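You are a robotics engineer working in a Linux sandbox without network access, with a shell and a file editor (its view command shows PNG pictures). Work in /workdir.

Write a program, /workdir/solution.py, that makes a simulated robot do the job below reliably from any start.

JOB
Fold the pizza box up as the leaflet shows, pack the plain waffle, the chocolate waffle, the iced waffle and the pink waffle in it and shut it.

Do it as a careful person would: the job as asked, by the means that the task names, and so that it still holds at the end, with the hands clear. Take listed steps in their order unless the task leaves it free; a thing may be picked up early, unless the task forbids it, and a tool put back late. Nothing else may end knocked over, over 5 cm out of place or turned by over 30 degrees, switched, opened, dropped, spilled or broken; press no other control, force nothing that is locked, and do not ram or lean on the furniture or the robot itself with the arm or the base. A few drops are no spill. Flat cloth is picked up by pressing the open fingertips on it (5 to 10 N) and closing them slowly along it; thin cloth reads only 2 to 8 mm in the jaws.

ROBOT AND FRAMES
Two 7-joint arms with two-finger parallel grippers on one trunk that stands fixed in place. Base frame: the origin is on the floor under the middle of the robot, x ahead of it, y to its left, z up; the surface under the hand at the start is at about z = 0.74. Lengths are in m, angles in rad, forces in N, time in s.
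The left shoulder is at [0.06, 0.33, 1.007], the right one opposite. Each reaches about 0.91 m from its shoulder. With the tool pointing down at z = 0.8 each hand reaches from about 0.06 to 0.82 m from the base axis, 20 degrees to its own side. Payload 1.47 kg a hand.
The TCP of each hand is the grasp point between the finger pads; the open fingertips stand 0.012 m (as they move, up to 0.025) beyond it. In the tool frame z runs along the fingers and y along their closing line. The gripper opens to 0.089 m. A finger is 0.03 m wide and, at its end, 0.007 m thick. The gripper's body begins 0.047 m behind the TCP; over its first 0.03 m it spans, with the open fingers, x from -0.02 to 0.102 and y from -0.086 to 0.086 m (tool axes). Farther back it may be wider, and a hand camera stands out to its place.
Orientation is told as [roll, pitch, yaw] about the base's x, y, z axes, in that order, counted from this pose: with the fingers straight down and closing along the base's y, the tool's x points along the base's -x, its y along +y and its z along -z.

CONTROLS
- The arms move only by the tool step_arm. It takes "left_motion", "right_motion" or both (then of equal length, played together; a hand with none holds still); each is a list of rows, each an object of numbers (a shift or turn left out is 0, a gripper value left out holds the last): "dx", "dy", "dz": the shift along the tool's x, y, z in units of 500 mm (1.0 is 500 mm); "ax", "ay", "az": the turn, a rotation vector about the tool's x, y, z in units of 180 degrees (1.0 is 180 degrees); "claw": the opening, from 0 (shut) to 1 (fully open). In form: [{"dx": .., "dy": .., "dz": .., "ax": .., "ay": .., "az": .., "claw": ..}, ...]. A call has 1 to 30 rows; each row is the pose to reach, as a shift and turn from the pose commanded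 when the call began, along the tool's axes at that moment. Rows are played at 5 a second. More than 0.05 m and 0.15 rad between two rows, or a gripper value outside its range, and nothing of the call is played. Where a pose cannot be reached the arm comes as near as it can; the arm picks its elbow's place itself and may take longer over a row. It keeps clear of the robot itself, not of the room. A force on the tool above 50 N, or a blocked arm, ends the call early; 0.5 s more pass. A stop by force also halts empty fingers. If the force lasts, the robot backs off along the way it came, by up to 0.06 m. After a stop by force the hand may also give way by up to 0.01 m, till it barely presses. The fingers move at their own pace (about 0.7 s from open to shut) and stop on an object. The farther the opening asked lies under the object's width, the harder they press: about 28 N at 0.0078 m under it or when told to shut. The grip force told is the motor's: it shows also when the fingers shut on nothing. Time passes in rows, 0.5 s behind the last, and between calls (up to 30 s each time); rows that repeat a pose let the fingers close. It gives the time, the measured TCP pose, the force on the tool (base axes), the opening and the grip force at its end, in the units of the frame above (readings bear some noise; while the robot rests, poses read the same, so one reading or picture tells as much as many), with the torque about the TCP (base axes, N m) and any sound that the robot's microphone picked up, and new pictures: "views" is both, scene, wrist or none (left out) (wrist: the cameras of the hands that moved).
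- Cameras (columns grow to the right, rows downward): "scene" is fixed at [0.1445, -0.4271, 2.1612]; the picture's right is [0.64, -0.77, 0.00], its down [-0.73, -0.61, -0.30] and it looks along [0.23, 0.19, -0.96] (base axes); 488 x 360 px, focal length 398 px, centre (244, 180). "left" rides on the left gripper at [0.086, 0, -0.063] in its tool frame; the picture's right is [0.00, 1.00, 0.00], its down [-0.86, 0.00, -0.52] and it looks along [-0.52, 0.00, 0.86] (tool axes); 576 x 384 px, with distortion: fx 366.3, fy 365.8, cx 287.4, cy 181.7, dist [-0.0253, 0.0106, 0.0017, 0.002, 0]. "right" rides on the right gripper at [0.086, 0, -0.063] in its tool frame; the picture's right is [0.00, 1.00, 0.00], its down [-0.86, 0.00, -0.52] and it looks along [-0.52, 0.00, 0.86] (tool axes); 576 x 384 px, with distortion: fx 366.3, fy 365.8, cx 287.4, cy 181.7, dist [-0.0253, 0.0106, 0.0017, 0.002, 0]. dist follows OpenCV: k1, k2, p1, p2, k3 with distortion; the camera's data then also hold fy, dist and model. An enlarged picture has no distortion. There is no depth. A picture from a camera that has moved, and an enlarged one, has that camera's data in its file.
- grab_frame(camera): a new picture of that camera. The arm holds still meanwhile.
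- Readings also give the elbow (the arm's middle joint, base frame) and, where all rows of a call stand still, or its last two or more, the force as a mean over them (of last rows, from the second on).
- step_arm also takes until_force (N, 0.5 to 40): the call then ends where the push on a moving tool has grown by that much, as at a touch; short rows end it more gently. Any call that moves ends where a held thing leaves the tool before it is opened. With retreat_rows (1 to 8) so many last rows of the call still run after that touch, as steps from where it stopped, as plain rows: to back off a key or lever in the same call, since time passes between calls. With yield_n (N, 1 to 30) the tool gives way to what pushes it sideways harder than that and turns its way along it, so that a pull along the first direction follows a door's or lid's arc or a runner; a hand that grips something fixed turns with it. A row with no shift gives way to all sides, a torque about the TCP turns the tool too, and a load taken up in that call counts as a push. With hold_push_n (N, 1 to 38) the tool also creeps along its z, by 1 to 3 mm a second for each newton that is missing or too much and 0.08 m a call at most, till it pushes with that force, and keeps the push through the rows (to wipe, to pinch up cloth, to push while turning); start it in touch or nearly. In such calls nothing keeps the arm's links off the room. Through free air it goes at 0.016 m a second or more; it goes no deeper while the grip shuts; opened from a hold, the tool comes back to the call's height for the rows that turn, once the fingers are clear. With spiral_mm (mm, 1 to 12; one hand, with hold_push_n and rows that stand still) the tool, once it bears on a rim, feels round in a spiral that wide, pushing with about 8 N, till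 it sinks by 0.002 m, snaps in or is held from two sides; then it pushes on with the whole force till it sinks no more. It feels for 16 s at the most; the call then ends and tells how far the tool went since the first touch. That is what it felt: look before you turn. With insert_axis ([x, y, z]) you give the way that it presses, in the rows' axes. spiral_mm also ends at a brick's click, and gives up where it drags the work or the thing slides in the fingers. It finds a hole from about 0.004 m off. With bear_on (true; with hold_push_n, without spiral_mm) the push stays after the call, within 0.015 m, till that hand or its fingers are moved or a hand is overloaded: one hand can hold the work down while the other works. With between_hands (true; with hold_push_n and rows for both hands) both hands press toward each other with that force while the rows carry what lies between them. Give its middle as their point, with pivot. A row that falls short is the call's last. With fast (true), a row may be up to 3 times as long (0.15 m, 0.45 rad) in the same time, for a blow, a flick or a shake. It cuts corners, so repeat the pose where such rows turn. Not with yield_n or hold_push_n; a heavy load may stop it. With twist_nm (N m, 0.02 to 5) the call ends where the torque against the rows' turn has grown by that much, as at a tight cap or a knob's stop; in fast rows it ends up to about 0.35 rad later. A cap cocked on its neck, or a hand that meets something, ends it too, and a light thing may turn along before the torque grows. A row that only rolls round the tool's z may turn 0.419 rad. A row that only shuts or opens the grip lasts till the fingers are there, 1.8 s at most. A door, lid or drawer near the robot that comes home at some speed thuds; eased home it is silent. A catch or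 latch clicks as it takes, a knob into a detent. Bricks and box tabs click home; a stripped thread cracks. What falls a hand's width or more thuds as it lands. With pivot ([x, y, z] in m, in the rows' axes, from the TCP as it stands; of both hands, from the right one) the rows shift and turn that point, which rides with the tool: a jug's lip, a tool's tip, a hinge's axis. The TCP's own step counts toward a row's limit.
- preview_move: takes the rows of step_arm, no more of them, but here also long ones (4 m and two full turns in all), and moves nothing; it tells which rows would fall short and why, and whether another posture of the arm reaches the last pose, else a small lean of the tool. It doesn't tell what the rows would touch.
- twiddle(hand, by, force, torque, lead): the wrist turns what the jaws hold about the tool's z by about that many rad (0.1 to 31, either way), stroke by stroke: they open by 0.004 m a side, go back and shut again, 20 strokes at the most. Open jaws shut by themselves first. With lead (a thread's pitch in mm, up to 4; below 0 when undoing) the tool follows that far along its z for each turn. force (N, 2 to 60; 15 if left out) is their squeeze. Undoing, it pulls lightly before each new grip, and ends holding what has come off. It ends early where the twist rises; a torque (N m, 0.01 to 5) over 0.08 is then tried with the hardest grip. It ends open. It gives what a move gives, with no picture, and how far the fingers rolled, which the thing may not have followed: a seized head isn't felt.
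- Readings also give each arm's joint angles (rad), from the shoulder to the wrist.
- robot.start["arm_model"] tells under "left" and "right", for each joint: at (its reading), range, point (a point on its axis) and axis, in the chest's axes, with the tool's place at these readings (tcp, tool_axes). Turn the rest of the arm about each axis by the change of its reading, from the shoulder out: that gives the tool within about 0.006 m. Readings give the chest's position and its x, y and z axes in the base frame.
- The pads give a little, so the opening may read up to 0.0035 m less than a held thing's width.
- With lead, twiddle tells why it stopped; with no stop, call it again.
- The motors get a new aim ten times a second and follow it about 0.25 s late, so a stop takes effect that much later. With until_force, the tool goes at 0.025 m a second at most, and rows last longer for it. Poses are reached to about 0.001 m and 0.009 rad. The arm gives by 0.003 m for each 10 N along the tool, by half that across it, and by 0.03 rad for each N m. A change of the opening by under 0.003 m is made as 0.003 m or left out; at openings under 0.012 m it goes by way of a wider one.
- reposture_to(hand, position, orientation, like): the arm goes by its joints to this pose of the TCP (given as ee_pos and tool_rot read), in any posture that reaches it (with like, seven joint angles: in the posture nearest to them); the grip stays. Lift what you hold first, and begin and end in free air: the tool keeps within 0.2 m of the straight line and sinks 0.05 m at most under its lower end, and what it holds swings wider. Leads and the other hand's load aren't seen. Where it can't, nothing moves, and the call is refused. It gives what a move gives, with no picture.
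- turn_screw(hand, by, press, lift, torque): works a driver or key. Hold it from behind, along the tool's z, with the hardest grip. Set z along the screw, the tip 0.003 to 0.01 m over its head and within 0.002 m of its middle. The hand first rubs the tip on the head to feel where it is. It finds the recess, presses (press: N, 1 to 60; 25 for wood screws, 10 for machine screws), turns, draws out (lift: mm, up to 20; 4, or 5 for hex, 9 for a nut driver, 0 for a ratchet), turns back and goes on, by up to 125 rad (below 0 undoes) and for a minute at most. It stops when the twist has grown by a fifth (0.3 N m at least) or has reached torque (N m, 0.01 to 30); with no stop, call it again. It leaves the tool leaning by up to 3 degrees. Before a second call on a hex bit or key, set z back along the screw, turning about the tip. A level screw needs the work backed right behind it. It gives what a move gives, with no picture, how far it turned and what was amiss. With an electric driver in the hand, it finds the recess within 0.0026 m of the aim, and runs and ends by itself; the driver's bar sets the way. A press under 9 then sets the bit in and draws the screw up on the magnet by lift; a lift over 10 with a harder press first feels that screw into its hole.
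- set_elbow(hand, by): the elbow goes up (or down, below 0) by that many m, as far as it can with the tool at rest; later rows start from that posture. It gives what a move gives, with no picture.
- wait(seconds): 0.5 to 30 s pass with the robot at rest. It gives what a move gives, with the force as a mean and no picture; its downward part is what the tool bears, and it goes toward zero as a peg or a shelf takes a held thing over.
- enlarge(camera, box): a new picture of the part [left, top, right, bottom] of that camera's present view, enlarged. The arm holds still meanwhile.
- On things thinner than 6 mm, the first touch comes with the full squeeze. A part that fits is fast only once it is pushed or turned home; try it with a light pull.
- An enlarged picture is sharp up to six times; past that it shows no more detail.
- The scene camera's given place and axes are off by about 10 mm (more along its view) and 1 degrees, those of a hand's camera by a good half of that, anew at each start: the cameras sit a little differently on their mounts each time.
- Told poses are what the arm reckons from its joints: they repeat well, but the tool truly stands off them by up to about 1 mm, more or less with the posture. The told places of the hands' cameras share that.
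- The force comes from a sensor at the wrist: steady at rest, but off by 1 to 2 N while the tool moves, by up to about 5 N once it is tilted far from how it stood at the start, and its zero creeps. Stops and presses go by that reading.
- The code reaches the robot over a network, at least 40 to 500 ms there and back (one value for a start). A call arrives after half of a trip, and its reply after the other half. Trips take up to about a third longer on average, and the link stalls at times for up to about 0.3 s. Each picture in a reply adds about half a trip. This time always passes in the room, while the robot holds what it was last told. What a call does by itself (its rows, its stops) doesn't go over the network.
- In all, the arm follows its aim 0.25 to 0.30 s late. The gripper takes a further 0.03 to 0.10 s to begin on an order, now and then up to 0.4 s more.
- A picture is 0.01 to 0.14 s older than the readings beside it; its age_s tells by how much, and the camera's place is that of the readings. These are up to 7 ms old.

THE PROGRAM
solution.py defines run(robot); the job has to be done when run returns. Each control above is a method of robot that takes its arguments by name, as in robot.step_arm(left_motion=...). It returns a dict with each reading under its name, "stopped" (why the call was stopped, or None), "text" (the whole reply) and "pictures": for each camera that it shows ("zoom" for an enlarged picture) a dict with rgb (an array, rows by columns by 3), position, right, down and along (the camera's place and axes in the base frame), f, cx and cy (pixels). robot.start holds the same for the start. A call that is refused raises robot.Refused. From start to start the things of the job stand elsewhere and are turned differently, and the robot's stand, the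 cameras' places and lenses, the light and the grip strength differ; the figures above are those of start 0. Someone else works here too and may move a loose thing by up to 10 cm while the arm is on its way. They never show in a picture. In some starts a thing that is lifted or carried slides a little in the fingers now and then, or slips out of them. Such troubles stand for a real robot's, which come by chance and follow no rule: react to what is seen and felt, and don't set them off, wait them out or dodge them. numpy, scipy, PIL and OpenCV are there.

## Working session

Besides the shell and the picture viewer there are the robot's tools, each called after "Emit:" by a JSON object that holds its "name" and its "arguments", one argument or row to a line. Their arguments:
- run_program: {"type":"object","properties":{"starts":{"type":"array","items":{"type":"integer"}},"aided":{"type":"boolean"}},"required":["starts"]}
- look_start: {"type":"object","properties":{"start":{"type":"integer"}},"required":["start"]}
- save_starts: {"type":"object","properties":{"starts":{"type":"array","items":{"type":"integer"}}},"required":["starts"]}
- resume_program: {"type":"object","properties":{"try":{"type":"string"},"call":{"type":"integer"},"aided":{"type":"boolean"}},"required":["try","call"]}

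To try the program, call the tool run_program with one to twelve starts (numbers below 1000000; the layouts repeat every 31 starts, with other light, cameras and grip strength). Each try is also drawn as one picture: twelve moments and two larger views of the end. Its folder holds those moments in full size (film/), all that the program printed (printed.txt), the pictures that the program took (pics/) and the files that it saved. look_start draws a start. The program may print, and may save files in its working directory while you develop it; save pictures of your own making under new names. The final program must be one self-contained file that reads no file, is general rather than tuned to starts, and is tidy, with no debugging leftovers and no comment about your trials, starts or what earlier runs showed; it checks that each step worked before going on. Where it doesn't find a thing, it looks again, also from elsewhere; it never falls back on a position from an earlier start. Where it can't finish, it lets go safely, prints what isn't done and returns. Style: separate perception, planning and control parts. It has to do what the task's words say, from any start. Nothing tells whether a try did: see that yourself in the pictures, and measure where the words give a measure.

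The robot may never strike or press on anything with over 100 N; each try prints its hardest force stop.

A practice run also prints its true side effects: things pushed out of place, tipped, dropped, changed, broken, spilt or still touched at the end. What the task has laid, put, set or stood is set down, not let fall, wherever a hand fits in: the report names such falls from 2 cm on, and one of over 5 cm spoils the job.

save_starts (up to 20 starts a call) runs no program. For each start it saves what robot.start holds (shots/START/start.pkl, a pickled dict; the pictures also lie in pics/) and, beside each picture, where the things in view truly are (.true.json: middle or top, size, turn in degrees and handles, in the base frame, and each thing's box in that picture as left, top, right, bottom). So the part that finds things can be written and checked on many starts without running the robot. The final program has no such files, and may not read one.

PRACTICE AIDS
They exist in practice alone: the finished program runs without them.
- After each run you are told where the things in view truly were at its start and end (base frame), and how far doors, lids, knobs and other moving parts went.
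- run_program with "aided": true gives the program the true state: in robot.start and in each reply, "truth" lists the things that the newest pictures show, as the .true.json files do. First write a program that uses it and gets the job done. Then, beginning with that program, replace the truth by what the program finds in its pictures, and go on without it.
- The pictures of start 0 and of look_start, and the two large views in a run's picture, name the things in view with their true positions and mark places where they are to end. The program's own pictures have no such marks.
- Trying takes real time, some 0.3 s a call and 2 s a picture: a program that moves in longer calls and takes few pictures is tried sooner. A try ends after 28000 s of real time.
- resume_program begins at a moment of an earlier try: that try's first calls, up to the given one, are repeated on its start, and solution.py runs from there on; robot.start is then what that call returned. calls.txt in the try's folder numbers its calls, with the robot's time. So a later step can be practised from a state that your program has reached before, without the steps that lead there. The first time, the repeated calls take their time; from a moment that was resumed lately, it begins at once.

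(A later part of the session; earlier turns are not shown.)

```bash
cd /workdir && sed -n 360,701p src/d_planning.py
```

```text
        right_stroke([scooping(52, 60), scooping(52, 20)], 30),
        right_stroke([scooping(52, 6), scooping(20, 6), level(2, 1, gap=24)], 8),
        right_stroke([level(2, 1)] * 3 + [level(wall, lid, pull=2) for wall, lid in ((4, 3), (10, 7), (20, 8), (30, 7))]
                     + [level(wall, 5, pull=1) for wall in (45, 60, 75, 92, 92)], 15, feels_card=True),
        right_stroke([on_flap(wall, 0) for wall in (75, 60, 45, 30, 15)]
                     + [on_flap(0, 0, lean=-5), on_flap(0, 0, lean=8)], 25),
        right_stroke([on_flap(0, 0, 44, lean=0), on_flap(0, 0, 49, lean=0), on_flap(0, 0, 49, 70, lean=0)], 15)],
        {"flap": 47, "back wall": 4}, -200, settles=True)


def lid_step():
    """Stands the lid up again by its flap, and leaves it leaning back."""
    return Step("lid", "right", pin("left", 0, 15, 18, 26), [
        right_stroke([on_flap(0, 0, 49, 80), on_flap(0, 0, 49, 40)], 30),
        right_stroke([on_flap(0, 0, 49)] + [on_flap(0, 0)] * 3, 15),
        right_stroke([on_flap(wall, lid, pull=2) for wall, lid in ((4, 3), (10, 7), (20, 8), (30, 7))]
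                     + [on_flap(wall, 5, pull=1) for wall in (45, 60, 75, 92, 92)], 15, feels_card=True),
        right_stroke([on_flap(wall, 0) for wall in (75, 60, 45, 35)], 25),
        right_stroke([on_flap(35, 0, 44), on_flap(35, 0, 49), on_flap(35, 0, 49, 60)], 15)],
        {"back wall": LID_REST}, -200, settles=True)


def shut_step(sideways):
    """The right hand pushes the lid over, against the left as a stop; the left then tucks the flap in."""
    def tilted(lean, camera_side):
        return turn_by(-V * sideways) @ leaning(lean, V, camera_side)

    def pusher(point, lean, force=ZERO):
        return Way(point, leaning(lean, V, U), vec(0, -TIP_HALF_THICKNESS, TIP), force=force)

    def over(lid, radius):
        return pusher(lid_point(91, lid, radius, 1.5), -45, vec(0, *(1.5 * heading(180 - lid))))

    def stop(v, height=42):
        return Way(vec(0, v, height), leaning(42, V, U), vec(0, TIP_HALF_THICKNESS, TIP))

    def tucking(ajar, radius, press=0):
        return Way(lid_point(90, 90 - ajar, radius, -20), tilted(21 - ajar, U), vec(0, -30, fingertip(60)), 60,
                   vec(0, *(press * heading(ajar))))

    def pressing(ajar, press=0):
        return Way(lid_point(90, 90 - ajar, 160, 1.5), tilted(-8 - ajar, U), vec(0, 34, fingertip(60)), 60, UP * press)

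    def backed(ways, step, **options):
        backing = [behind.but(force=-0.8 * way.force * (1, 1, 0)) for way in ways]
        return Stroke({"left": ways, "right": backing}, step, **options)

    def tucking_in(ajar):
        """Bears the lid down to `ajar` and pushes the flap in, then leads it over the front wall and down behind it."""
        return [Stroke({"left": [tucking(45, 235).lifted(30), tucking(45, 235)]}, 40),
                Stroke({"left": [tucking(35, 232), tucking(25, 232)]}, 12),
                right_stroke([pusher(vec(0, v, z), -50) for v, z in ((-100, 100), (-135, 60), (-125, 35))]
                             + [behind], 15),
                backed([tucking(ajar + 1, 232)], 12),
                backed([tucking(ajar, 215, 1), tucking(ajar, 206, 4), tucking(ajar, 200, 6), tucking(16, 197, 7),
                        tucking(11, 197, 7), tucking(8, 199, 5), tucking(8, 212)], 3, runs_free=True),
                backed([pressing(8), pressing(4, 1), pressing(0, 2)], 5),
                backed([pressing(0).lifted(60)], 12),
                right_stroke([behind.shifted(-30 * V), behind.shifted(vec(0, -70, 110))], 30)]

    outside = lid_point(LID_REST, 0, LID_LENGTH, 0) - 30 * V
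    behind = pusher(vec(0, -HALF_LENGTH - CARD / 2, 35), -50)
    return Step("shut", "right", None, [
        Stroke({"left": [stop(115, 110), stop(115), stop(109)]}, 20),
        right_stroke([pusher(outside + UP * 70, -20), pusher(outside, -30), pusher(outside - UP * 35, -45)], 30),
        right_stroke([pusher(lid_point(wall, lid, radius, 1.5), -45) for wall, lid, radius in (
            (LID_REST - 6, 0, 182), (LID_REST + 5, 3, 180), (50, 4, 180), (65, 6, 180), (80, 8, 180))], 12),
        right_stroke([over(12, 170), over(25, 140), over(35, 110), over(45, 90), over(52, 75), over(58, 70)], 10),
        Stroke({"left": [stop(140), stop(150, 200)]}, 40),
        *tucking_in(17)],
        {"lid": 92, "back wall": 89, "flap": 88}, mending=tucking_in(11))


def grasp(waffle, lean, flip, endwise=False, above=0.0):
    """The jaws round the waffle, or so far above it; the hand leans away from its camera."""
    camera_side, width = (flip * U, WAFFLE_LENGTH) if endwise else (flip * V, WAFFLE_WIDTH)
    slant = np.sin(np.radians(lean))
    way = Way(camera_side * 18 * slant + UP * (waffle.floor + above + 3 + TIP_HALF_WIDTH * slant),
              leaning(lean, -camera_side, camera_side), vec(0, 0, fingertip(width - 4)), width)
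    return waffle.tilt.carry(waffle.frame.carry(way))


def slots(turn):
    """Four places for waffles in the box; the two that are far from the left shoulder come first."""
    return [Frame(0, -2, turn).place(Frame(u, v, 0)) for v in (-44, 44) for u in (36.5, -36.5)]


def packing_step(turn, lean):
    """Stands in for the packing when the box's place is chosen: the left hand has to reach all four slots."""
    ways = [grasp(Waffle(slot, CARD), min(lean, 10) if i > 1 else lean, -1).shifted(-UP * TABLE_Z)
            for i, slot in enumerate(slots(turn))]
    return Step("packing", "left", None, [Stroke({"left": ways}, 30)], {})


# Each stage lists the forms in which it can be done, the best first. Either side may be the first to go up.
FOLDING = [*([side_step(which, lean) for lean in (36, 30)] for which in SIGN),
           *([ear_step(which, "front", lean) for lean in (0, 12)] for which in SIGN),
           [front_step()],
           *([ear_step(which, "back", 0)] for which in SIGN),
           [lid_edge_step(lean) for lean in (26, 35, 45, 52)],
           [back_wall_step(lean) for lean in (48, 40)],
           *([wing_step(which, lean) for lean in (36, 45, 52)] for which in SIGN),
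           [lid_step()]]
ORDERS = [FOLDING, [FOLDING[1], FOLDING[0], *FOLDING[2:]]]
PACKING = [packing_step(turn, lean) for lean in (0, 10, 20) for turn in (0, 90)]
SHUTTING = [shut_step(sideways) for sideways in (0, 10)]
LID_STATES = [{"back wall": wall, "lid": lid, "flap": flap} for wall, lid, flap in (
    (89, 91, 88), (LID_REST, 0, 47), (88, 84, 75), (88, 84, 30), (86, 74, 47), (84, 60, 47), (80, 42, 47), (70, 20, 47),
    (50, 5, 47), (15, 0, 47))]


# Holds for sliding the box. One hand pressed on the flat blank shifts it, and it takes two to turn it;
# once a side stands, the right hand's jaws take that.
SHIFTING_HOLDS = [{"right": Way(vec(0, -10, CARD), leaning(lean, -U, U),
                                vec(-np.sign(lean) * TIP_HALF_WIDTH, 0, fingertip(FULL_GAP)), FULL_GAP, UP * 20)}
                  for lean in (0, 18, -18)]
TURNING_HOLDS = [{"left": pin("left", 0, 60, 14, 26), "right": pin("right", u, v, 14, lean)}
                 for u, v, lean in ((0, -230, 10), (60, -230, 0), (60, -130, 0))]
SIDE_HOLDS = {which + " side": [
    {"right": Way(vec(s * (HALF_WIDTH + 1), -25, 28), leaning(lean, -V, side * V), TIP_MIDDLE)}
    for lean in (0, 20) for side in (1, -1)] for which, s in SIGN.items()}


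class Stands:
    """Many frames at once, in which the box could stand."""

    def __init__(self, frames):
        self.frames = frames
        self.origins = np.array([frame.origin for frame in frames])[:, None]
        self.axes = np.array([frame.axes.T for frame in frames])

    def outer(self, points):
        return np.asarray(points) @ self.axes + self.origins

    def spare_reach(self, hand, ways):
        along = np.array([way.axes[:, 2] for way in ways]) @ self.axes
        return spare_reach(hand, self.outer([way.tcp for way in ways]), along).min(axis=1)


def rim_points(folds):
    """Points along the outlines of all panels."""
    return np.concatenate([np.linspace(start, end, 8) for polygon in faces(folds)[::2]
                           for start, end in zip(polygon, np.roll(polygon, 1, axis=0))])


def lowest_points(points):
    """The lowest point in each small column, leaving out those over the middle of the box."""
    points = points[(np.abs(points[:, 0]) > 90) | (points[:, 1] > 95) | (points[:, 1] < -340)]
    points = points[np.argsort(points[:, 2])]
    return points[np.unique(np.round(points[:, :2] / 15), axis=0, return_index=True)[1]]


class Arranger:
    """Chooses the form of each step and where the box should stand for it, with as few drags as will do."""
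    DRAG_COST = 2.0

    def __init__(self, room, stages):
        self.room, self.stages = room, stages
        results = [forms[0].result for forms in stages]
        self.folds = list(itertools.accumulate(results, lambda folds, result: {**folds, **result}, initial={}))
        near = TABLE_GRID.points()[room.within_table > 0][:, 0].min()
        self.stands = Stands([Frame(*values) for values in itertools.product(
            np.arange(near + 85, near + 330, 16), np.arange(-420, 180, 20), np.arange(-35, 36, 7))])
        self.prospects = self._prospects(self.stands, 0)

    def margins(self, step, folds, stands):
        """By how much the step keeps within reach, clear of the room and on the table, at each stand."""
        ways = {hand: [way for stroke in step.strokes for way in stroke.ways.get(hand, ())] for hand in HANDS}
        ways[OTHER[step.worker]] += [step.grip] if step.grip else []
        every = ways["left"] + ways["right"]
        swept = lowest_points(np.concatenate([rim_points(folds)] + [hand_points(way, 200) for way in every]))
        borne = [ZERO, -95 * V, step.grip.point if step.grip else ZERO]
        edges = [ZERO] + [way.point for way in every if way.point[2] < 1 and way.force[:2].any()]
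        return np.min([stands.spare_reach(hand, ways[hand]) - 10 for hand in HANDS if ways[hand]] + [
            self.room.clearance(stands.outer(swept)).min(axis=1),
            (TABLE_GRID.lookup(self.room.within_table, stands.outer(borne)) - (75, 35, 25)).min(axis=1),
            np.abs(TABLE_GRID.lookup(self.room.within_table, stands.outer(edges)) - 6).min(axis=1) * 4 - 42], axis=0)

    def _costs(self, stage, stands):
        """The cost of each form of the stage at each stand."""
        margins = np.array([self.margins(step, self.folds[stage], stands) for step in self.stages[stage]])
        costs = np.clip(15 - margins, 0, None) / 10 + 2 * np.clip(2 - margins, 0, None)
        costs += 0.3 * np.arange(len(margins))[:, None]
        step = self.stages[stage][0]
        if step.grip:
            outward = stands.outer([step.grip.point])[:, 0] - SHOULDER[OTHER[step.worker]]
            costs += np.clip(np.linalg.norm(outward[:, :2], axis=1) - step.grip_reach, 0, None) / 10
        return costs

    def _prospects(self, stands, first, known=None):
        """For each stage, the least cost of it and all later ones if the box stands so when it begins."""
        prospects = {len(self.stages): np.zeros(len(stands.frames))}
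        for stage in reversed(range(first, len(self.stages))):
            elsewhere = (known or prospects)[stage + 1].min() + self.DRAG_COST
            prospects[stage] = self._costs(stage, stands).min(axis=0) + np.minimum(prospects[stage + 1], elsewhere)
        return prospects

    def staying(self, stage, frame):
        """The cost of all that is left, if the box isn't slid before this stage."""
        return self._prospects(Stands([frame]), stage, self.prospects)[stage][0]

    def outlook(self, frame):
        """The cost of the whole job for a flat blank that lies so."""
        return min(self.staying(0, frame), self.prospects[0].min() + 2 * self.DRAG_COST)

    def form(self, stage, frame):
        """The best form of the stage for a box that stands so."""
        return self.stages[stage][int(np.argmin(self._costs(stage, Stands([frame]))))]

    def hold_for(self, holds, frames):
        """The first of the holds that the hands can keep through these frames, if any."""
        def keeps(hand, way):
            return (path.spare_reach(hand, [way]).min() > 8
                    and all(abs(lean_and_roll(hand, frames[i].carry(way))[1]) < 125 for i in (0, -1))
                    and self.room.clearance(path.outer(hand_points(way.but(gap=max(way.gap, 36)), 200))).min() > -8)

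        path = Stands(frames)
        return next((hold for hold in holds if all(keeps(hand, way) for hand, way in hold.items())), None)

    def drag(self, stage, frame, folds, leave):
        """A hold and the frames through which to slide the box to a better stand, or None if it stands well enough.

        With `leave`, the box is to go some way off in any case.
        """
        staying = self.staying(stage, frame) + 12 * leave
        apart = np.array([frame.apart(goal) for goal in self.stands.frames])
        side_holds = [hold for side, holds in SIDE_HOLDS.items() if folds.get(side) for hold in holds]
        shifts = (apart[:, 1] <= 3.6) & (not side_holds)
        costs = self.prospects[stage] + apart @ (0.003, 0.01) + self.DRAG_COST * (1 if side_holds else 2 - 0.3 * shifts)
        costs[apart @ (1, 2) < (60 if leave else 12)] = np.inf
        if not side_holds and not self.hold_for(TURNING_HOLDS, [frame]):
            costs[~shifts] = np.inf
        outline = lowest_points(rim_points(folds))
        for i in np.argsort(costs)[:600]:
            if costs[i] >= staying:
                break
            goal = replace(self.stands.frames[i], turn=frame.turn) if shifts[i] else self.stands.frames[i]
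            frames = [frame.toward(goal, share) for share in np.linspace(0, 1, 9)]
            clearances = self.room.clearance(Stands(frames).outer(outline)).min(axis=1)
            if clearances.min() >= min(clearances[0], clearances[-1], 0) - 3:
                hold = self.hold_for(side_holds or (SHIFTING_HOLDS if shifts[i] else TURNING_HOLDS), frames)
                if hold:
                    return hold, frames
        return None


@dataclass(frozen=True)
class Carry:
    """How to take a waffle (see grasp), and where to set it down."""
    lean: float
    flip: int
    endwise: bool
    goal: Waffle


class Packer:
    """Chooses how the left hand takes each waffle and where it puts it."""
    APPROACH, RELEASE = 14.0, 6.0

    def __init__(self, room, box, waffles):
        self.room, self.box, self.waffles = room, box, waffles

    def headroom(self, points, name):
        """How far the points keep from the box's walls, its lid and the other waffles."""
        blocks = [(self.box.place(Frame(u, v, 0)), half) for u, v, half in (
            (101.5, 0, (2, 107, 50)), (-101.5, 0, (2, 107, 50)), (0, 103, (102, 5, 51)), (0, -104, (102, 2, 50)),
            (0, -250, (102, 110, 150)))]
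        blocks += [(waffle.frame, (WAFFLE_WIDTH / 2, WAFFLE_LENGTH / 2, waffle.floor + WAFFLE_HEIGHT))
                   for other, waffle in self.waffles.items() if other != name]
        return min((np.abs(frame.inner(points)) - half).max(axis=1).min() for frame, half in blocks)

    def strain(self, name, waffle, lean, flip, endwise, spread):
        """The cost of that grasp at that place, with the jaws `spread` wider; infinite where it can't be done."""
        way = grasp(waffle, lean, flip, endwise)
        reach = min(spare_reach("left", way.tcp + UP * height, way.axes[:, 2]) for height in (0, 80))
        slant, roll = map(np.linalg.norm, lean_and_roll("left", way))
        if reach < 4 or roll > 125 or slant > 48:
            return np.inf
        points = hand_points(way.but(gap=min(way.gap + spread, FULL_GAP)), 13)
        points = points[points[:, 2] < TABLE_Z + 260]
        from_stand = TABLE_GRID.lookup(self.room.from_stand, points) + 0.45 * (points[:, 2] - TABLE_Z)
        room = min(self.headroom(points, name), from_stand.min() - 10)
        if room <= -2.5:
            return np.inf
        return slant / 30 + max(0, roll - 90) / 30 + max(0, 15 - reach) / 10 + max(0, 2 - room) ** 2

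    def takes(self, name, leans, endwise):
        """The ways in which that waffle can be taken: (cost, lean, flip)."""
        options = [(self.strain(name, self.waffles[name], lean, flip, endwise, self.APPROACH), lean, flip)
                   for lean in leans for flip in (1, -1)]
        return sorted(option for option in options if option[0] < np.inf)

    def free_slots(self, names, turn):
        """As many slots as there are names, the farthest from all other waffles."""
        others = [waffle.frame for name, waffle in self.waffles.items() if name not in names]
        frames = [self.box.place(slot) for slot in slots(turn)]
        frames.sort(key=lambda frame: -min([frame.apart(other)[0] for other in others], default=0))
        return frames[:len(names)]

    def plan(self, names, turn):
        """The cost of packing these waffles and the carry for the first, with the free slots shared out best.

        There is no carry if that waffle can't go straight to its slot.
        """
        def best_carry(takes, goal, put):
            direct = [(cost + put[lean], Carry(lean, flip, False, goal)) for cost, lean, flip in takes]
            return min(direct + [(min(20 + min(put.values()), 100), None)], key=lambda option: option[0])

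        def total(order):
            return sum(row[i][0] for row, i in zip(table, order))

        goals, leans = [Waffle(frame, CARD) for frame in self.free_slots(names, turn)], (0, 10, 20, 30)
        puts = [{lean: self.strain(names[0], goal, lean, -1, False, self.RELEASE) for lean in leans} for goal in goals]
        table = []
        for name in names:
            takes = self.takes(name, leans, False)
            table.append([best_carry(takes, goal, put) for goal, put in zip(goals, puts)])
        order = min(itertools.permutations(range(len(goals))), key=total)
        return total(order), table[0][order[0]][1]

    def relay(self, name):
        """A carry to a free spot on the table, where the waffle can be taken in any way; None if it can't be got at."""
        takes = sorted((cost + 2 * endwise, lean, flip, endwise) for endwise in (False, True)
                       for cost, lean, flip in self.takes(name, (0, 10, 20, 30, 38, 45), endwise))
        if not takes:
            return None
        _, lean, flip, endwise = takes[0]
        room, start = self.room, self.waffles[name].frame.origin
        free = np.minimum.reduce([room.within_table, room.from_board, room.from_stand]) > 65
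        spots = TABLE_GRID.points()[::6, ::6][free[::6, ::6]]
        for spot in sorted(spots, key=lambda spot: np.linalg.norm(spot - start)):
            outward = spot - SHOULDER["left"]
            if (not 300 < np.linalg.norm(outward[:2]) < 660 or self.headroom(spot[None], name) < 90
                    or np.abs(self.box.inner(spot)).max() < 110):
                continue
            goal = Waffle(Frame(*spot[:2], angle_of(outward) + (180 if endwise else 90)), 0.0)
            if (self.strain(name, goal, lean, -1, endwise, self.APPROACH) < np.inf
                    and min(self.strain(name, goal, 0, flip, False, self.APPROACH) for flip in (1, -1)) < 1):
                return Carry(lean, flip, endwise, goal)
        raise Trouble(f"there is no free spot for the {name} waffle")
```

```bash
cd /workdir && cat src/e_control.py
```

```text
# ========================================================================= control

class Chain:
    """One arm's kinematics (m, rad), for working out how far it gives under a load."""
    JOINT_GIVE = vec(1.0, 0.86, 1.09, 1.29, 1.7, 1.2, 1.2) * 1e-3
    GREATEST_GIVE = 32.5

    def __init__(self, start, hand):
        model = start["arm_model"][hand]
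        chest, origin = np.array(start["chest axes"]).T, np.array(start["chest position"])
        self.zero = np.array(model["at"])
        self.lowest, self.highest = np.array(model["range"]).T
        self.points = np.array(model["point"]) @ chest.T + origin
        self.joint_axes = np.array([unit(axis) for axis in model["axis"]]) @ chest.T
        self.tcp = chest @ model["tcp"] + origin
        self.axes = Rotation.from_matrix(chest @ np.array(model["tool_axes"]).T).as_matrix()

    def forward(self, joints):
        """The tool's place and axes, and the Jacobian."""
        turns = Rotation.from_rotvec(self.joint_axes * (joints - self.zero)[:, None]).as_matrix()
        turn, shift = np.eye(3), ZERO
        points, axes = np.empty((7, 3)), np.empty((7, 3))
        for i in range(7):
            points[i], axes[i] = turn @ self.points[i] + shift, turn @ self.joint_axes[i]
            turn = turn @ turns[i]
            shift = points[i] - turn @ self.points[i]
        tcp = turn @ self.tcp + shift
        return tcp, turn @ self.axes, np.vstack([np.cross(axes, tcp - points).T, axes.T])

    def inverse(self, way, joints, rounds):
        """Joint angles near `joints` that reach the way, and the error that is left."""
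        weights = vec(1, 1, 1, 0.3, 0.3, 0.3)
        for _ in range(rounds):
            tcp, axes, jacobian = self.forward(joints)
            error = weights * np.r_[way.tcp / 1000 - tcp, np.radians(turn_of(way.axes @ axes.T))]
            jacobian = jacobian * weights[:, None]
            change = jacobian.T @ np.linalg.solve(jacobian @ jacobian.T + 1e-4 * np.eye(6), error)
            size = np.abs(change).max()
            joints = np.clip(joints + change * min(1, 0.3 / (size + 1e-9)), self.lowest + 0.02, self.highest - 0.02)
            if size < 1e-4:
                break
        return joints, np.linalg.norm(error)

    def easy_posture(self, way):
        """A posture for the way with the elbow up and the wrist far from its stops."""
        def unease(found):
            joints, error = found
            return 1000 * error + 0.3 * (abs(joints[2]) + abs(joints[4])) + 3 * max(0, abs(joints[6]) - 2.5)

        seeds = [vec(first, 0.2, third, 1.4, 0, 1.2, last)
                 for last in (-2, 0, 2) for first, third in ((0.5, 0), (0, 0.6))]
        return min((self.inverse(way, seed, 60) for seed in seeds), key=unease)[0]

    def aim(self, way, joints):
        """What to command so that the tool, bearing the way's force, ends up on the way.

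        An aim that lies too far off would count as a blocked arm, so a stretched arm presses a little less.
        """
        if not way.force.any():
            return way.tcp, way.axes
        jacobian = self.forward(self.inverse(way, joints, 6)[0])[2]
        torque = np.cross(way.axes @ way.tip / 1000, way.force)
        give = jacobian @ (self.JOINT_GIVE * (jacobian.T @ np.r_[way.force, torque]))
        along = way.axes[:, 2]
        shift = 1000 * give[:3] + 0.2 * way.force + 0.1 * along * (along @ way.force)
        share = min(1.0, self.GREATEST_GIVE / np.linalg.norm(shift))
        return way.tcp - share * shift, turn_by(-share * np.degrees(give[3:] + 0.029 * torque)) @ way.axes


class Arms:
    """Drives both hands along ways given in the robot's frame."""
    ROWS_A_CALL = 30
    TURN_A_ROW = 7.8
    TOOL_GIVE, PAD_GIVE = 0.2, 3.2
    HIGH = 270.0
    WINDING_JOINTS, WOUND_UP, NEAR_STOPS = [0, 2, 4], (1.7, 1.1, 1.7), (1.9, 2.6, 2.2)

    def __init__(self, robot):
        self.robot = robot
        self.reading = robot.start
        self.clicks = 0
        self.chain = {hand: Chain(robot.start, hand) for hand in HANDS}
        self.way = {hand: self.measured(hand) for hand in HANDS}
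        self.sent = {hand: (way.tcp, way.axes) for hand, way in self.way.items()}

    def measured(self, hand):
        """The hand's pose and opening at the last reading."""
        axes = Rotation.from_euler("xyz", self.reading[hand + "_tool_rot"]).as_matrix() @ FINGERS_DOWN
        gap = float(np.clip(self.reading[hand + "_opening"] * 1000, 0, FULL_GAP))
        return Way(np.array(self.reading[hand + "_ee_pos"]) * 1000, axes, gap=gap)

    def force(self, hand):
        return np.array(self.reading.get(hand + "_mean force", self.reading[hand + "_ft_force"]))

    def overshoot(self, hand, way):
        """How far the edge that the finger bears on lies beyond where the way has it; nothing if it isn't felt."""
        direction = unit(way.force * (1, 1, 0))
        felt = self.force(hand) @ direction
        if felt < 0.4 * way.force @ direction:
            return ZERO
        beyond = (self.measured(hand).about(way.tip).point - way.point) @ direction
        return direction * np.clip(beyond + self.TOOL_GIVE * felt - self.PAD_GIVE, -5, 5)

    def squeeze(self, hand):
        return self.reading[hand + "_grasp_force"]

    def joints(self, hand):
        return np.array(self.reading[hand + "_joint angles"])

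    def picture(self, camera):
        return self._listen(self.robot.grab_frame(camera=camera))["pictures"][camera]

    def jump(self, hand, way):
        """Goes by the joints, through free air, into an easy posture."""
        orientation = Rotation.from_matrix(way.axes @ FINGERS_DOWN).as_euler("xyz")
        self.reading = self._listen(self.robot.reposture_to(
            hand=hand, position=(way.tcp / 1000).tolist(), orientation=orientation.tolist(),
            like=self.chain[hand].easy_posture(way).tolist()))
        if self.reading["stopped"]:
            self._resume_from_here(hand)
            raise Trouble(f"the {hand} arm was stopped on its way")
        self.way[hand] = way.but(gap=self.way[hand].gap)
        self.sent[hand] = way.tcp, way.axes

    def move(self, ways, step=45.0, push=6.0, rest=0, until_force=None):
        """Leads each hand through its list of ways, in rows of at most `step` mm and `push` N.

        With `until_force` it ends at a touch, and tells whether there was one.
        """
        rows = {hand: [] for hand in ways}
        for i in range(max(map(len, ways.values()))):
            legs = {hand: (self.way[hand], route[min(i, len(route) - 1)]) for hand, route in ways.items()}
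            count = max(self._row_count(here, goal, step, push) for here, goal in legs.values())
            for hand, (here, goal) in legs.items():
                for k in range(count):
                    way = here.toward(goal, (k + 1) / count)
                    rows[hand].append((*self.chain[hand].aim(way, self.joints(hand)), way.gap))
                self.way[hand] = goal
        rows = {hand: poses + poses[-1:] * rest for hand, poses in rows.items()}
        while any(rows.values()):
            rows = self._play(rows, until_force)
            if rows is None:
                return True
        return False

    def travel(self, goals, height):
        """Takes hands through free air, at least `height` over the table."""
        try:
            self.move({hand: route(hand, self.way[hand], goal, height) for hand, goal in goals.items()})
        except Shortfall:
            self.move({hand: route(hand, self.way[hand], goal, 0) for hand, goal in goals.items()})
        for hand in goals:
            here, (tcp, axes) = self.measured(hand), self.sent[hand]
            if np.linalg.norm(here.tcp - tcp) > 2 or np.linalg.norm(turn_of(here.axes.T @ axes)) > 1:
                self._resume_from_here(hand)

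    def unwind(self, hand):
        """Brings a wound-up arm into an easy posture, high over the table; a low hand goes there only if it must."""
        way = self.way[hand]
        limits = self.WOUND_UP if way.tcp[2] > TABLE_Z + self.HIGH else self.NEAR_STOPS
        if np.any(np.abs(self.joints(hand)[self.WINDING_JOINTS]) > limits):
            high = within_reach(hand, raised(way, self.HIGH))
            with suppress(Shortfall, self.robot.Refused):
                self.move({hand: [high]})
                self.jump(hand, high)
            self.move({hand: [way]})

    def press(self, hand, grip):
        """Comes down from hovering, feeling for anything in the way, and presses.

        The result is the grip, corrected for where the card was met and for how far the arm really gives.
        """
        if self.move({hand: [grip.lifted(7)]}, 10, until_force=4):
            raise Trouble("something is in the way of the hand")
        idle, wanted = self.force(hand), grip.force[2]
        self.move({hand: [grip.lifted(2), grip.but(force=0.55 * grip.force)]}, 4, rest=2)
        if not wanted:
            return grip
        grip = grip.shifted(UP * np.clip(self.measured(hand).tcp[2] - grip.tcp[2], -3, 3))
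        for share in (0.55, 1.0):
            felt = (self.force(hand) - idle)[2]
            if felt < 0.2 * wanted:
                raise Trouble("there is nothing under the hand")
            grip = grip.but(force=UP * np.clip(grip.force[2] * share * wanted / felt, 0.45 * wanted, 1.15 * wanted))
            self.move({hand: [grip]}, 4, rest=2)
        return grip

    def _listen(self, reply):
        """Counts the clicks that a reply tells of."""
        self.clicks += sum(line.count("click") for line in reply["text"].splitlines() if line.startswith("heard"))
        return reply

    def _row_count(self, here, goal, step, push):
        """How many rows it takes from one way to the next."""
        return int(np.ceil(max(np.linalg.norm(goal.tcp - here.tcp) / step,
                               np.linalg.norm(goal.point - here.about(goal.tip).point) / step,
                               np.linalg.norm(turn_of(here.axes.T @ goal.axes)) / self.TURN_A_ROW,
                               np.linalg.norm(goal.force - here.force) / push, 0.5) - 1e-6))

    def _play(self, rows, until_force):
        """Plays one call's worth of rows; gives those that are left, or None after a wanted touch."""
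        now = {hand: poses[:self.ROWS_A_CALL] for hand, poses in rows.items()}
        arguments = {hand + "_motion": [self._row(hand, *pose) for pose in poses] for hand, poses in now.items()}
        if until_force:
            arguments["until_force"] = until_force
        try:
            self.reading = self._listen(self.robot.step_arm(**arguments))
        except self.robot.Refused as refusal:
            for hand in rows:
                self.way[hand] = Way(*self.sent[hand], gap=self.way[hand].gap)
            raise Shortfall(f"a move was refused: {refusal}") from refusal
        text, stopped = self.reading["text"], self.reading["stopped"]
        shortfalls = np.array(re.findall(r"short by ([\d.]+) m and ([\d.]+) rad", text), float).reshape(-1, 2)
        if not stopped and np.all(shortfalls < (0.004, 0.03)):
            self.sent.update({hand: poses[-1][:2] for hand, poses in now.items()})
            return {hand: poses[self.ROWS_A_CALL:] for hand, poses in rows.items()}
        if stopped and "left the tool" in text:
            return self._rest_of(rows)
        for hand in rows:
            self._resume_from_here(hand)
        if not stopped:
            raise Shortfall("a pose is out of reach")
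        if not until_force:
            raise Trouble(f"a move was {stopped}")
        return None

    def _row(self, hand, tcp, axes, gap):
        """A pose as a row of step_arm."""
        start, start_axes = self.sent[hand]
        values = np.r_[start_axes.T @ (tcp - start) / 500, turn_of(start_axes.T @ axes) / 180,
                       np.clip(gap / FULL_GAP, 0, 1)]
        return dict(zip(("dx", "dy", "dz", "ax", "ay", "az", "claw"), values.tolist()))

    def _rest_of(self, rows):
        """The rows that a call had not yet played when something slid off a finger."""
        reached = 1
        for hand, poses in rows.items():
            here = self.measured(hand)
            self.sent[hand] = here.tcp, here.axes
            misses = [np.linalg.norm(tcp - here.tcp) + 3 * np.linalg.norm(turn_of(axes.T @ here.axes))
                      for tcp, axes, _ in poses[:self.ROWS_A_CALL]]
            reached = max(reached, int(np.argmin(misses)))
        return {hand: poses[reached:] for hand, poses in rows.items()}

    def _resume_from_here(self, hand):
        """Takes the measured pose for the commanded one, as the robot does after a stop."""
        here = self.measured(hand)
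        self.way[hand] = here.but(gap=self.way[hand].gap)
        self.sent[hand] = here.tcp, here.axes
```

```bash
cd /workdir && cat src/f_job.py
```

```text
# ============================================================================= job

class Job:
    """Folds, packs and shuts the box, looking before and after every step."""
    ATTEMPTS = 6
    BRACE = 0.65
    HOVER = 70.0
    CARRY = 70.0
    SHUT, AJAR = 6.0, 35.0

    def __init__(self, robot):
        self.arms = Arms(robot)
        self.cameras = {camera: Calibration() for camera in (*HANDS, "scene")}
        self.start_views = [View(camera, picture, self.cameras[camera])
                            for camera, picture in robot.start["pictures"].items()]
        self.folds, self.waffles, self.packed = {}, {}, set()
        self.regrips = Counter()
        self.box = self.room = self.arranger = None
        self.stages_done, self.holding = 0, False

    # ---- looking

    def view(self, camera):
        return View(camera, self.arms.picture(camera), self.cameras[camera])

    def travel(self, **goals):
        """Takes the named hands to their goals, over the top of the box."""
        self.arms.travel(goals, max(polygon[:, 2].max() for polygon in faces(self.folds)) + 60)
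        for hand in goals:
            self.arms.unwind(hand)

    def scan(self, shift):
        """Views of the whole table, taken from `shift` farther to the left."""
        def looking(eye_y, target):
            return viewing(vec(480, eye_y + shift, TABLE_Z + 520), vec(*target, TABLE_Z), U)

        views = [self.view("scene")]
        for left, right in (((420, 150), (420, -420)), ((720, 150), (720, -330)), ((600, 330), (560, -680))):
            with suppress(Shortfall):
                self.travel(left=looking(200, left), right=looking(-380, right))
            views += [self.view(hand) for hand in HANDS]
        views.append(self.view("scene"))
        self.travel(**{hand: resting(hand) for hand in HANDS})
        return views

    def circle(self, middle):
        """Views of that point from each hand, at several heights and turns of the wrist."""
        views = []
        for hand in HANDS:
            bearing = angle_of(middle - SHOULDER[hand])
            for roll, height in ((-70, 400), (0, 280), (70, 400)):
                with suppress(Shortfall):
                    self.travel(**{hand: watching(hand, middle, vec(*heading(bearing + roll), 0), height)})
                views.append(self.view(hand))
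            self.travel(**{hand: resting(hand)})
        return views + [self.view("scene")]

    def survey(self):
        """Finds the blank, calibrates the cameras on it, maps the table and chooses the order of the two sides."""
        for hand in ("right", "left"):
            self.arms.jump(hand, resting(hand))
        for shift, least_agreement in ((0, 0.6), (-60, 0.5), (60, 0.4)):
            for calibration in self.cameras.values():
                calibration.mount = np.zeros(6)
            wide = self.scan(shift)
            close = self.circle(search_box(wide, {}, 0).outer(-30 * V))
            views = ([] if shift else self.start_views) + wide + close
            sighting = fit_box(views, search_box(close, {}, 0), {}, (), tuple(self.cameras), (16, 10, 5, 3, 2))
            if sighting.agreement > least_agreement:
                break
        else:
            raise Trouble("the blank wasn't found")
        self.box, self.room = sighting.frame, Room(views, sighting)
        arrangers = [Arranger(self.room, [*order, PACKING, SHUTTING]) for order in ORDERS]
        self.arranger = min(arrangers, key=lambda arranger: arranger.outlook(self.box))

    def locate(self, views):
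        """Fits the box anew, and searches the table for it if it isn't where it was."""
        sighting = fit_box(views, self.box, self.folds, tuple(self.folds))
        if sighting.agreement < 0.35:
            found = search_box(views + [self.view("scene")], self.folds, self.box.turn)
            elsewhere = fit_box(views, found, self.folds, tuple(self.folds))
            sighting = elsewhere if elsewhere.agreement > max(sighting.agreement, 0.15) + 0.03 else sighting
        if sighting.agreement < 0.08:
            raise Trouble("the box isn't to be seen")
        moved = self.box.apart(sighting.frame)[0]
        self.set_box(sighting.frame)
        return moved

    def set_box(self, frame):
        """Notes the box's new place; what lies in it has gone along."""
        self.waffles.update({name: Waffle(frame.place(waffle.frame.within(self.box)), CARD)
                             for name, waffle in self.waffles.items() if waffle.floor == CARD})
        self.box = frame

    def overlooking(self, hand, v):
        """The hand's camera over the box, on its own side of `v`."""
        return watching(hand, self.box.outer(vec(-10, v + SIDE[hand] * 60, 0)), self.box.axes @ U,
                        aside=self.box.axes @ V * SIDE[hand] * 80, rolls=(0, 50, 75) if hand == "left" else (0,))

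    def overlook(self, hand, v):
        """A view from over the box, or from as near to there as the arm gets."""
        with suppress(Shortfall):
            self.travel(**{hand: self.overlooking(hand, v)})
        return self.view(hand)

    # ---- placing and folding the box

    def release(self, *hands):
        """Eases the hands off the card and lifts them."""
        self.arms.move({hand: [self.arms.way[hand].lifted(1), self.arms.way[hand].lifted(7)] for hand in hands}, 5)
        self.arms.move({hand: [self.arms.way[hand].lifted(self.HOVER)] for hand in hands}, 30)

    def slide(self, hold, frames):
        """Slides the box through the frames, with the hands that the hold names."""
        def opened(way):
            return way if way.force.any() else way.but(gap=36.0)

        def dragging(ways):
            friction = -0.3 * ways[0].force[2] * unit(ways[-1].point - ways[0].point + UP * 5) * (1, 1, 0)
            return [way.but(force=way.force + friction) for way in ways[1:]] + ways[-1:]

        paths = {hand: [frame.carry(way) for frame in frames] for hand, way in hold.items()}
        self.travel(**{hand: opened(paths[hand][0]).lifted(self.HOVER) if hand in paths else resting(hand)
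                       for hand in HANDS})
        for hand, ways in paths.items():
            self.arms.press(hand, opened(ways[0]))
        self.arms.move({hand: ways[:1] for hand, ways in paths.items()}, rest=2)
        self.arms.move({hand: dragging(ways) for hand, ways in paths.items()}, 12)
        self.set_box(frames[-1])
        self.arms.move({hand: [opened(ways[-1])] for hand, ways in paths.items()}, rest=1)
        self.release(*paths)
        if "left" in paths:
            self.travel(left=resting("left"))
        self.locate([self.overlook("right", 0)])

    def arrange(self, stage, leave=False):
        """Brings the box to where the coming steps have room; with `leave`, to another such place."""
        for attempt in range(self.ATTEMPTS):
            drag = self.arranger.drag(stage, self.box, self.folds, leave and not attempt)
            if not drag:
                return
            self.slide(*drag)

    def pin_down(self, step):
        """Brings the worker's camera over the box and has the other hand press the box on the table."""
        worker, holder = step.worker, OTHER[step.worker]
        hover = self.box.carry(step.grip).lifted(self.HOVER)
        try:
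            self.travel(**{worker: self.overlooking(worker, step.grip.point[1]), holder: hover})
            view = self.view(worker)
        except Shortfall:
            self.travel(**{worker: resting(worker), holder: hover})
            view = self.overlook(worker, step.grip.point[1])
        if self.locate([view]) > 12:
            raise Trouble("the box has been moved")
        grip = self.arms.press(holder, self.box.carry(step.grip))
        self.locate([self.view(worker)])
        return grip

    def play(self, step, grip=None):
        """Plays a step's strokes; a hand that holds the box braces against the other's push."""
        started, correction = set(), ZERO
        for stroke in step.strokes:
            ways = {hand: [self.box.carry(way).shifted(correction) for way in own] for hand, own in stroke.ways.items()}
            for hand in set(ways) - started:
                self.travel(**{hand: ways[hand][0]})
                started.add(hand)
            pushes = [way.force * (1, 1, 0) for own in ways.values() for way in own]
            if grip:
                ways[OTHER[step.worker]] = [grip.but(force=stroke.pinning * grip.force - self.BRACE * push)
                                            for push in pushes]
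            idle = self.arms.force("left")
            self.arms.move(ways, stroke.step, push=3, rest=int(np.any(pushes)))
            if stroke.feels_edge:
                correction = self.arms.overshoot(step.worker, ways[step.worker][-1])
            if stroke.bears_edge and np.linalg.norm(self.arms.force(step.worker)[:2]) < 4:
                raise Trouble("the finger has slipped off the edge")
            if stroke.feels_card and self.arms.measured(step.worker).gap < CARD / 3:
                raise Trouble("the flap isn't in the jaws")
            if stroke.runs_free and (self.arms.force("left") - idle)[2] > 4:
                raise Trouble("the flap has caught on the front wall")

    def took(self, step):
        """Tells whether the creases now stand as the step should leave them."""
        name, wanted = next(iter(step.result.items()))
        done = {**self.folds, **step.result}
        self.folds, before = done, self.folds
        if step.seen_from is None:
            return True
        views = [self.overlook(step.worker, step.seen_from)]
        snagged = self.locate(views) > 8 and step.snags
        guesses = sorted(range(-45 if "ear" in name else 0, 136, 5), key=lambda angle: abs(angle - wanted))
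        angle = likeliest(views, [Sighting(self.box, {**done, name: guess}) for guess in guesses]).folds[name]
        if snagged or self.arms.clicks < step.clicks or angle < (0.75 if step.snags else 0.6) * wanted:
            self.folds = before
            return False
        return True

    def fold(self, stage):
        """Does one stage of the leaflet; if it doesn't take, tries again, also with the box standing elsewhere."""
        plain_form, self.arms.clicks = self.arranger.stages[stage][0], 0
        for attempt in range(self.ATTEMPTS):
            try:
                if attempt and plain_form.settles and self.took(plain_form):
                    return
                self.arrange(stage, leave=attempt in (2, 4))
                step = self.arranger.form(stage, self.box)
                grip = self.pin_down(step)
                self.folds = {**dict.fromkeys(step.result, 0), **self.folds}
                self.play(step, grip)
                self.release(OTHER[step.worker])
                if self.took(step):
                    return
            except Trouble as trouble:
                self.recover(trouble)
        raise Trouble(f"the {plain_form.name} won't fold")

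    def let_go(self):
        """Takes the load off both hands, sets down what they hold, opens them and lifts them clear."""
        with suppress(Trouble):
            if self.holding:
                way = self.arms.way["left"]
                self.arms.move({"left": [way.lifted(TABLE_Z + 3 - way.point[2])]}, 4, until_force=2.5)
        self.holding = False
        for hand in HANDS:
            way = self.arms.way[hand]
            opened = way.lifted(0 if way.gap else 12).but(gap=min(max(way.gap + 10, 30), FULL_GAP))
            if way.point[2] < TABLE_Z + 250:
                with suppress(Trouble):
                    self.arms.move({hand: [way.lifted(0), opened.but(gap=way.gap), opened, opened, opened,
                                           opened.lifted(self.HOVER)]}, 15)
            elif CARD / 3 < self.arms.measured(hand).gap - way.gap:
                with suppress(Trouble):
                    self.arms.move({hand: [way.lifted(0).but(gap=FULL_GAP)]}, rest=5)
        for hand in HANDS:
            try:
                self.travel(**{hand: resting(hand)})
            except Trouble:
                with suppress(Trouble, self.arms.robot.Refused):
                    self.arms.jump(hand, resting(hand))

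    def recover(self, trouble):
        """Clears the hands after a trouble and finds the box again."""
        print(f"trying again: {trouble}")
        self.let_go()
        self.locate([self.overlook("right", -30)])

    # ---- packing and shutting

    def watch(self, point, aside=0.0):
        """A view of the point from the left hand, which stands off from over it by `aside` to the left."""
        outward = unit((point - SHOULDER["left"]) * (1, 1, 0))
        way = watching("left", point - outward * 30, outward, 330, aside * np.cross(UP, outward), FULL_GAP)
        with suppress(Shortfall):
            self.travel(left=way)
        return self.view("left")

    def find(self, names):
        """Looks for the waffles where the first was last seen, then over the board, the box and the table around.

        The result is where the first one is, or else what is most like it.
        """
        board, box = self.room.board.origin, self.box.origin
        missing, matches = list(names), []
        last = [self.waffles[name].frame.origin for name in names[:1] if name in self.waffles]
        for point in last + [board, box, (board + box) / 2, board + V * 150, board + U * 120, box + V * 200]:
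            view = self.watch(point)
            seen = {name: find_waffle(view, name, point, 220, self.box) for name in missing}
            self.waffles.update({name: waffle for name, waffle in seen.items() if waffle})
            missing = [name for name in missing if not seen[name]]
            if not missing:
                break
            if names[0] in missing:
                others = [waffle.frame for name, waffle in self.waffles.items() if name not in missing]
                matches.append(match_waffle(view, names[0], point, 220, self.box, 2 * WAFFLE_HEIGHT, others))
        return max(matches, key=lambda match: match[0])[1] if names[0] in missing else self.waffles[names[0]].frame

    def study(self, names):
        """Finds the waffles anew, and looks at the first from all round, since it may lean on something."""
        views = [self.view("right")]
        self.travel(right=resting("right"))
        name, near = names[0], self.find(names).origin
        views += [self.watch(near, aside) for aside in (-150, -50, 50, 150)]
        waffle = find_leaning(views, name, near)
        if not waffle or waffle.tilt.angle < 9 and waffle.floor < WAFFLE_HEIGHT - 3:
            waffle = next(filter(None, (find_waffle(view, name, near, 40, self.box) for view in views[1:])), waffle)
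        if not waffle:
            raise Trouble(f"the {name} waffle isn't to be seen")
        self.waffles[name] = waffle

    def lies_as_thought(self, name, lean, flip, endwise):
        """Hovers over the waffle, notes exactly where it lies and tells whether it was thought to lie there."""
        waffle = self.waffles[name]
        self.travel(left=grasp(waffle, lean, flip, endwise, self.HOVER).but(gap=FULL_GAP))
        view = self.view("left").levelled(waffle.tilt)
        seen = find_waffle(view, name, waffle.frame.origin, 30, self.box, waffle.floor)
        turn = seen and wrap(seen.frame.turn - waffle.frame.turn, 180)
        as_thought = seen and seen.frame.apart(waffle.frame)[0] < 11 and abs(turn) < 12
        if not seen or not as_thought and waffle.floor != CARD:
            raise Trouble(f"the {name} waffle isn't where it was")
        self.waffles[name] = replace(waffle, frame=replace(seen.frame, turn=waffle.frame.turn + turn), view=seen.view)
        return as_thought

    def take(self, name, carry):
        """Grips the waffle softly and lifts it; gives the way in which it was gripped."""
        waffle = self.waffles[name]
        grip, upward = grasp(waffle, carry.lean, carry.flip, carry.endwise), waffle.tilt.turn @ UP
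        opened = grip.but(gap=min(grip.gap + Packer.APPROACH, FULL_GAP))
        self.arms.move({"left": [opened.shifted(24 * upward)]}, 20)
        if self.arms.move({"left": [opened]}, 2, until_force=3):
            rise = (self.arms.way["left"].tcp - grip.tcp) @ upward
            if rise > BOARD_HEIGHT:
                raise Trouble(f"a finger met something beside the {name} waffle")
            grip = grip.but(tip=grip.tip - grip.axes.T @ upward * (rise + 1.5))
        for squeeze in (5, 8.2):
            held = grip.but(gap=grip.gap - squeeze)
            self.arms.move({"left": [held]}, rest=2)
            if self.arms.squeeze("left") > 1.5:
                break
        if self.regrips[name] < 2 and abs(drift(waffle, self.view("left"))) > 7:
            self.regrips[name] += 1
            raise Trouble(f"the {name} waffle isn't held by its middle")
        self.holding = True
        lifted = held.lifted(self.CARRY - min(waffle.floor, BOARD_HEIGHT))
        self.arms.move({"left": [held.shifted(10 * upward), lifted]}, 12)
        self.check_held(name)
        return held

    def check_held(self, name):
        if self.arms.squeeze("left") < 0.5:
            self.holding = False
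            raise Trouble(f"the {name} waffle isn't in the fingers")

    def bring(self, name, carry, held):
        """Carries the waffle over its goal, which follows the box; gives that goal and the way that sets it down."""
        goal = carry.goal
        slot = goal.frame.within(self.box)
        for _ in range(self.ATTEMPTS):
            way = grasp(goal, carry.lean, -1, carry.endwise).but(tip=held.tip, gap=held.gap)
            self.arms.travel({"left": way.lifted(self.CARRY - goal.floor)}, 0)
            self.check_held(name)
            if self.locate([self.view("right")]) < 6 or goal.floor != CARD:
                return goal, way
            goal = Waffle(self.box.place(slot), CARD)
        raise Trouble("the box doesn't stand still")

    def set_down(self, name, way, width):
        """Lowers the waffle till it is borne and lets it go; tells whether it came down all the way."""
        touched = self.arms.move({"left": [way.lifted(-1)]}, 3, until_force=2.5)
        self.check_held(name)
        if touched and self.arms.way["left"].tcp[2] > way.tcp[2] + WAFFLE_HEIGHT - 2:
            self.arms.move({"left": [way.lifted(self.CARRY)]}, 10)
            return False
        opened = self.arms.way["left"].but(gap=min(width + Packer.RELEASE, FULL_GAP))
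        self.arms.move({"left": [opened]}, rest=2)
        self.holding = False
        self.arms.move({"left": [opened.lifted(25), opened.lifted(self.HOVER)]}, 10)
        return True

    def carry_over(self, name, carry):
        """Takes the waffle to the carry's goal, or back to where it was if something is in the way there."""
        width = WAFFLE_LENGTH if carry.endwise else WAFFLE_WIDTH
        held = self.take(name, carry)
        goal, way = self.bring(name, carry, held)
        if not self.set_down(name, way, width):
            self.arms.travel({"left": held.lifted(self.CARRY)}, 0)
            self.set_down(name, held, width)
            raise Trouble(f"the {name} waffle met something on its way down")
        self.waffles[name] = goal

    def pack_next(self, waiting, turn):
        """Packs the first of the waiting waffles, or brings it to where it can be taken better."""
        name = waiting[0]
        self.arrange(len(FOLDING))
        self.locate([self.overlook("right", -110)])
        packer = Packer(self.room, self.box, self.waffles)
        carry = packer.plan([name for name in waiting if name in self.waffles], turn)[1] or packer.relay(name)
        if not carry:
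            if self.waffles[name].floor != CARD:
                raise Trouble(f"the hand can't get at the {name} waffle")
            self.packed.add(name)
        elif self.lies_as_thought(name, carry.lean, carry.flip, carry.endwise):
            self.carry_over(name, carry)
            if self.lies_as_thought(name, carry.lean, -1, carry.endwise) and carry.goal.floor == CARD:
                self.packed.add(name)

    def pack_rest(self, turn, unsure):
        """Packs the waffles that are left, in their order; if `unsure` where they lie, it studies that first."""
        for _ in range(self.ATTEMPTS * len(WAFFLES)):
            waiting = [name for name in WAFFLES if name not in self.packed]
            if not waiting:
                return
            try:
                if unsure or waiting[0] not in self.waffles:
                    self.study(waiting)
                unsure = False
                self.pack_next(waiting, turn)
            except Trouble as trouble:
                self.recover(trouble)
                unsure = True
        raise Trouble("not all the waffles are packed")

    def recount(self):
        """Looks over the box once more; a waffle that isn't seen lying in it is no longer counted as packed."""
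        self.travel(right=resting("right"))
        missing = set(WAFFLES)
        for aside in (0, -80, 80):
            if missing:
                view = self.watch(self.box.origin, aside)
                seen = {name: find_waffle(view, name, self.box.origin, 60, self.box) for name in missing}
                missing -= {name for name, waffle in seen.items() if waffle and waffle.floor == CARD}
        self.packed -= missing

    def pack(self):
        """Finds the waffles, chooses which way they are to lie in the box, and packs them."""
        self.arrange(len(FOLDING))
        self.locate([self.overlook("right", -110)])
        self.find(WAFFLES)
        packer = Packer(self.room, self.box, self.waffles)
        turn = min((0, 90), key=lambda turn: packer.plan(list(self.waffles), turn)[0] if self.waffles else 0)
        self.pack_rest(turn, unsure=False)
        self.recount()
        self.pack_rest(turn, unsure=True)

    def lid_opening(self):
        """How far the lid stands open, as seen from both hands."""
        with suppress(Shortfall):
            self.travel(left=self.overlooking("left", 0), right=self.overlooking("right", -110))
        views = [self.view(hand) for hand in HANDS]
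        sightings = []
        for shifts in ((0,), (-18, 18)):
            sightings += [fit_box(views, self.box.place(Frame(0, shift, 0)), {**self.folds, **state}, tuple(state))
                          for shift in shifts for state in LID_STATES]
            seen = likeliest(views, sightings)
            if seen.agreement > 0.4:
                break
        self.set_box(seen.frame)
        self.folds = seen.folds
        return 180 - seen.folds["back wall"] - seen.folds["lid"]

    def shut(self):
        """Shuts the lid, and tucks it in again for as long as it is seen to stand open."""
        stage = len(FOLDING) + 1
        self.arrange(stage)
        for _ in range(self.ATTEMPTS):
            try:
                opening = self.lid_opening()
                if opening < self.SHUT and self.folds["flap"] > 50:
                    return
                step = self.arranger.form(stage, self.box)
                if opening < self.AJAR:
                    step = replace(step, strokes=step.mending)
                self.travel(left=self.box.carry(step.strokes[0].ways["left"][0]))
                if self.locate([self.view("right")]) > 12:
                    raise Trouble("the box has been moved")
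                self.play(step)
            except Trouble as trouble:
                print(f"trying again: {trouble}")
                self.let_go()
        raise Trouble("the lid won't shut")

    def undone(self):
        """What is left of the job, in words."""
        stages = (self.arranger.stages if self.arranger else FOLDING)[self.stages_done:len(FOLDING)]
        return ([f"the {forms[0].name} isn't folded" for forms in stages]
                + [f"the {name} waffle isn't packed" for name in WAFFLES if name not in self.packed]
                + ["the box isn't shut"])


def run(robot):
    """Does the job, or lets go and tells what is left of it."""
    job = Job(robot)
    try:
        job.survey()
        for stage in range(len(FOLDING)):
            job.fold(stage)
            job.stages_done += 1
        job.pack()
        job.shut()
        print("done: the box is folded, packed and shut")
    except (Trouble, robot.Refused) as trouble:
        print(f"giving up, since {trouble}. Not done: {'; '.join(job.undone())}.")
    finally:
        job.let_go()
```

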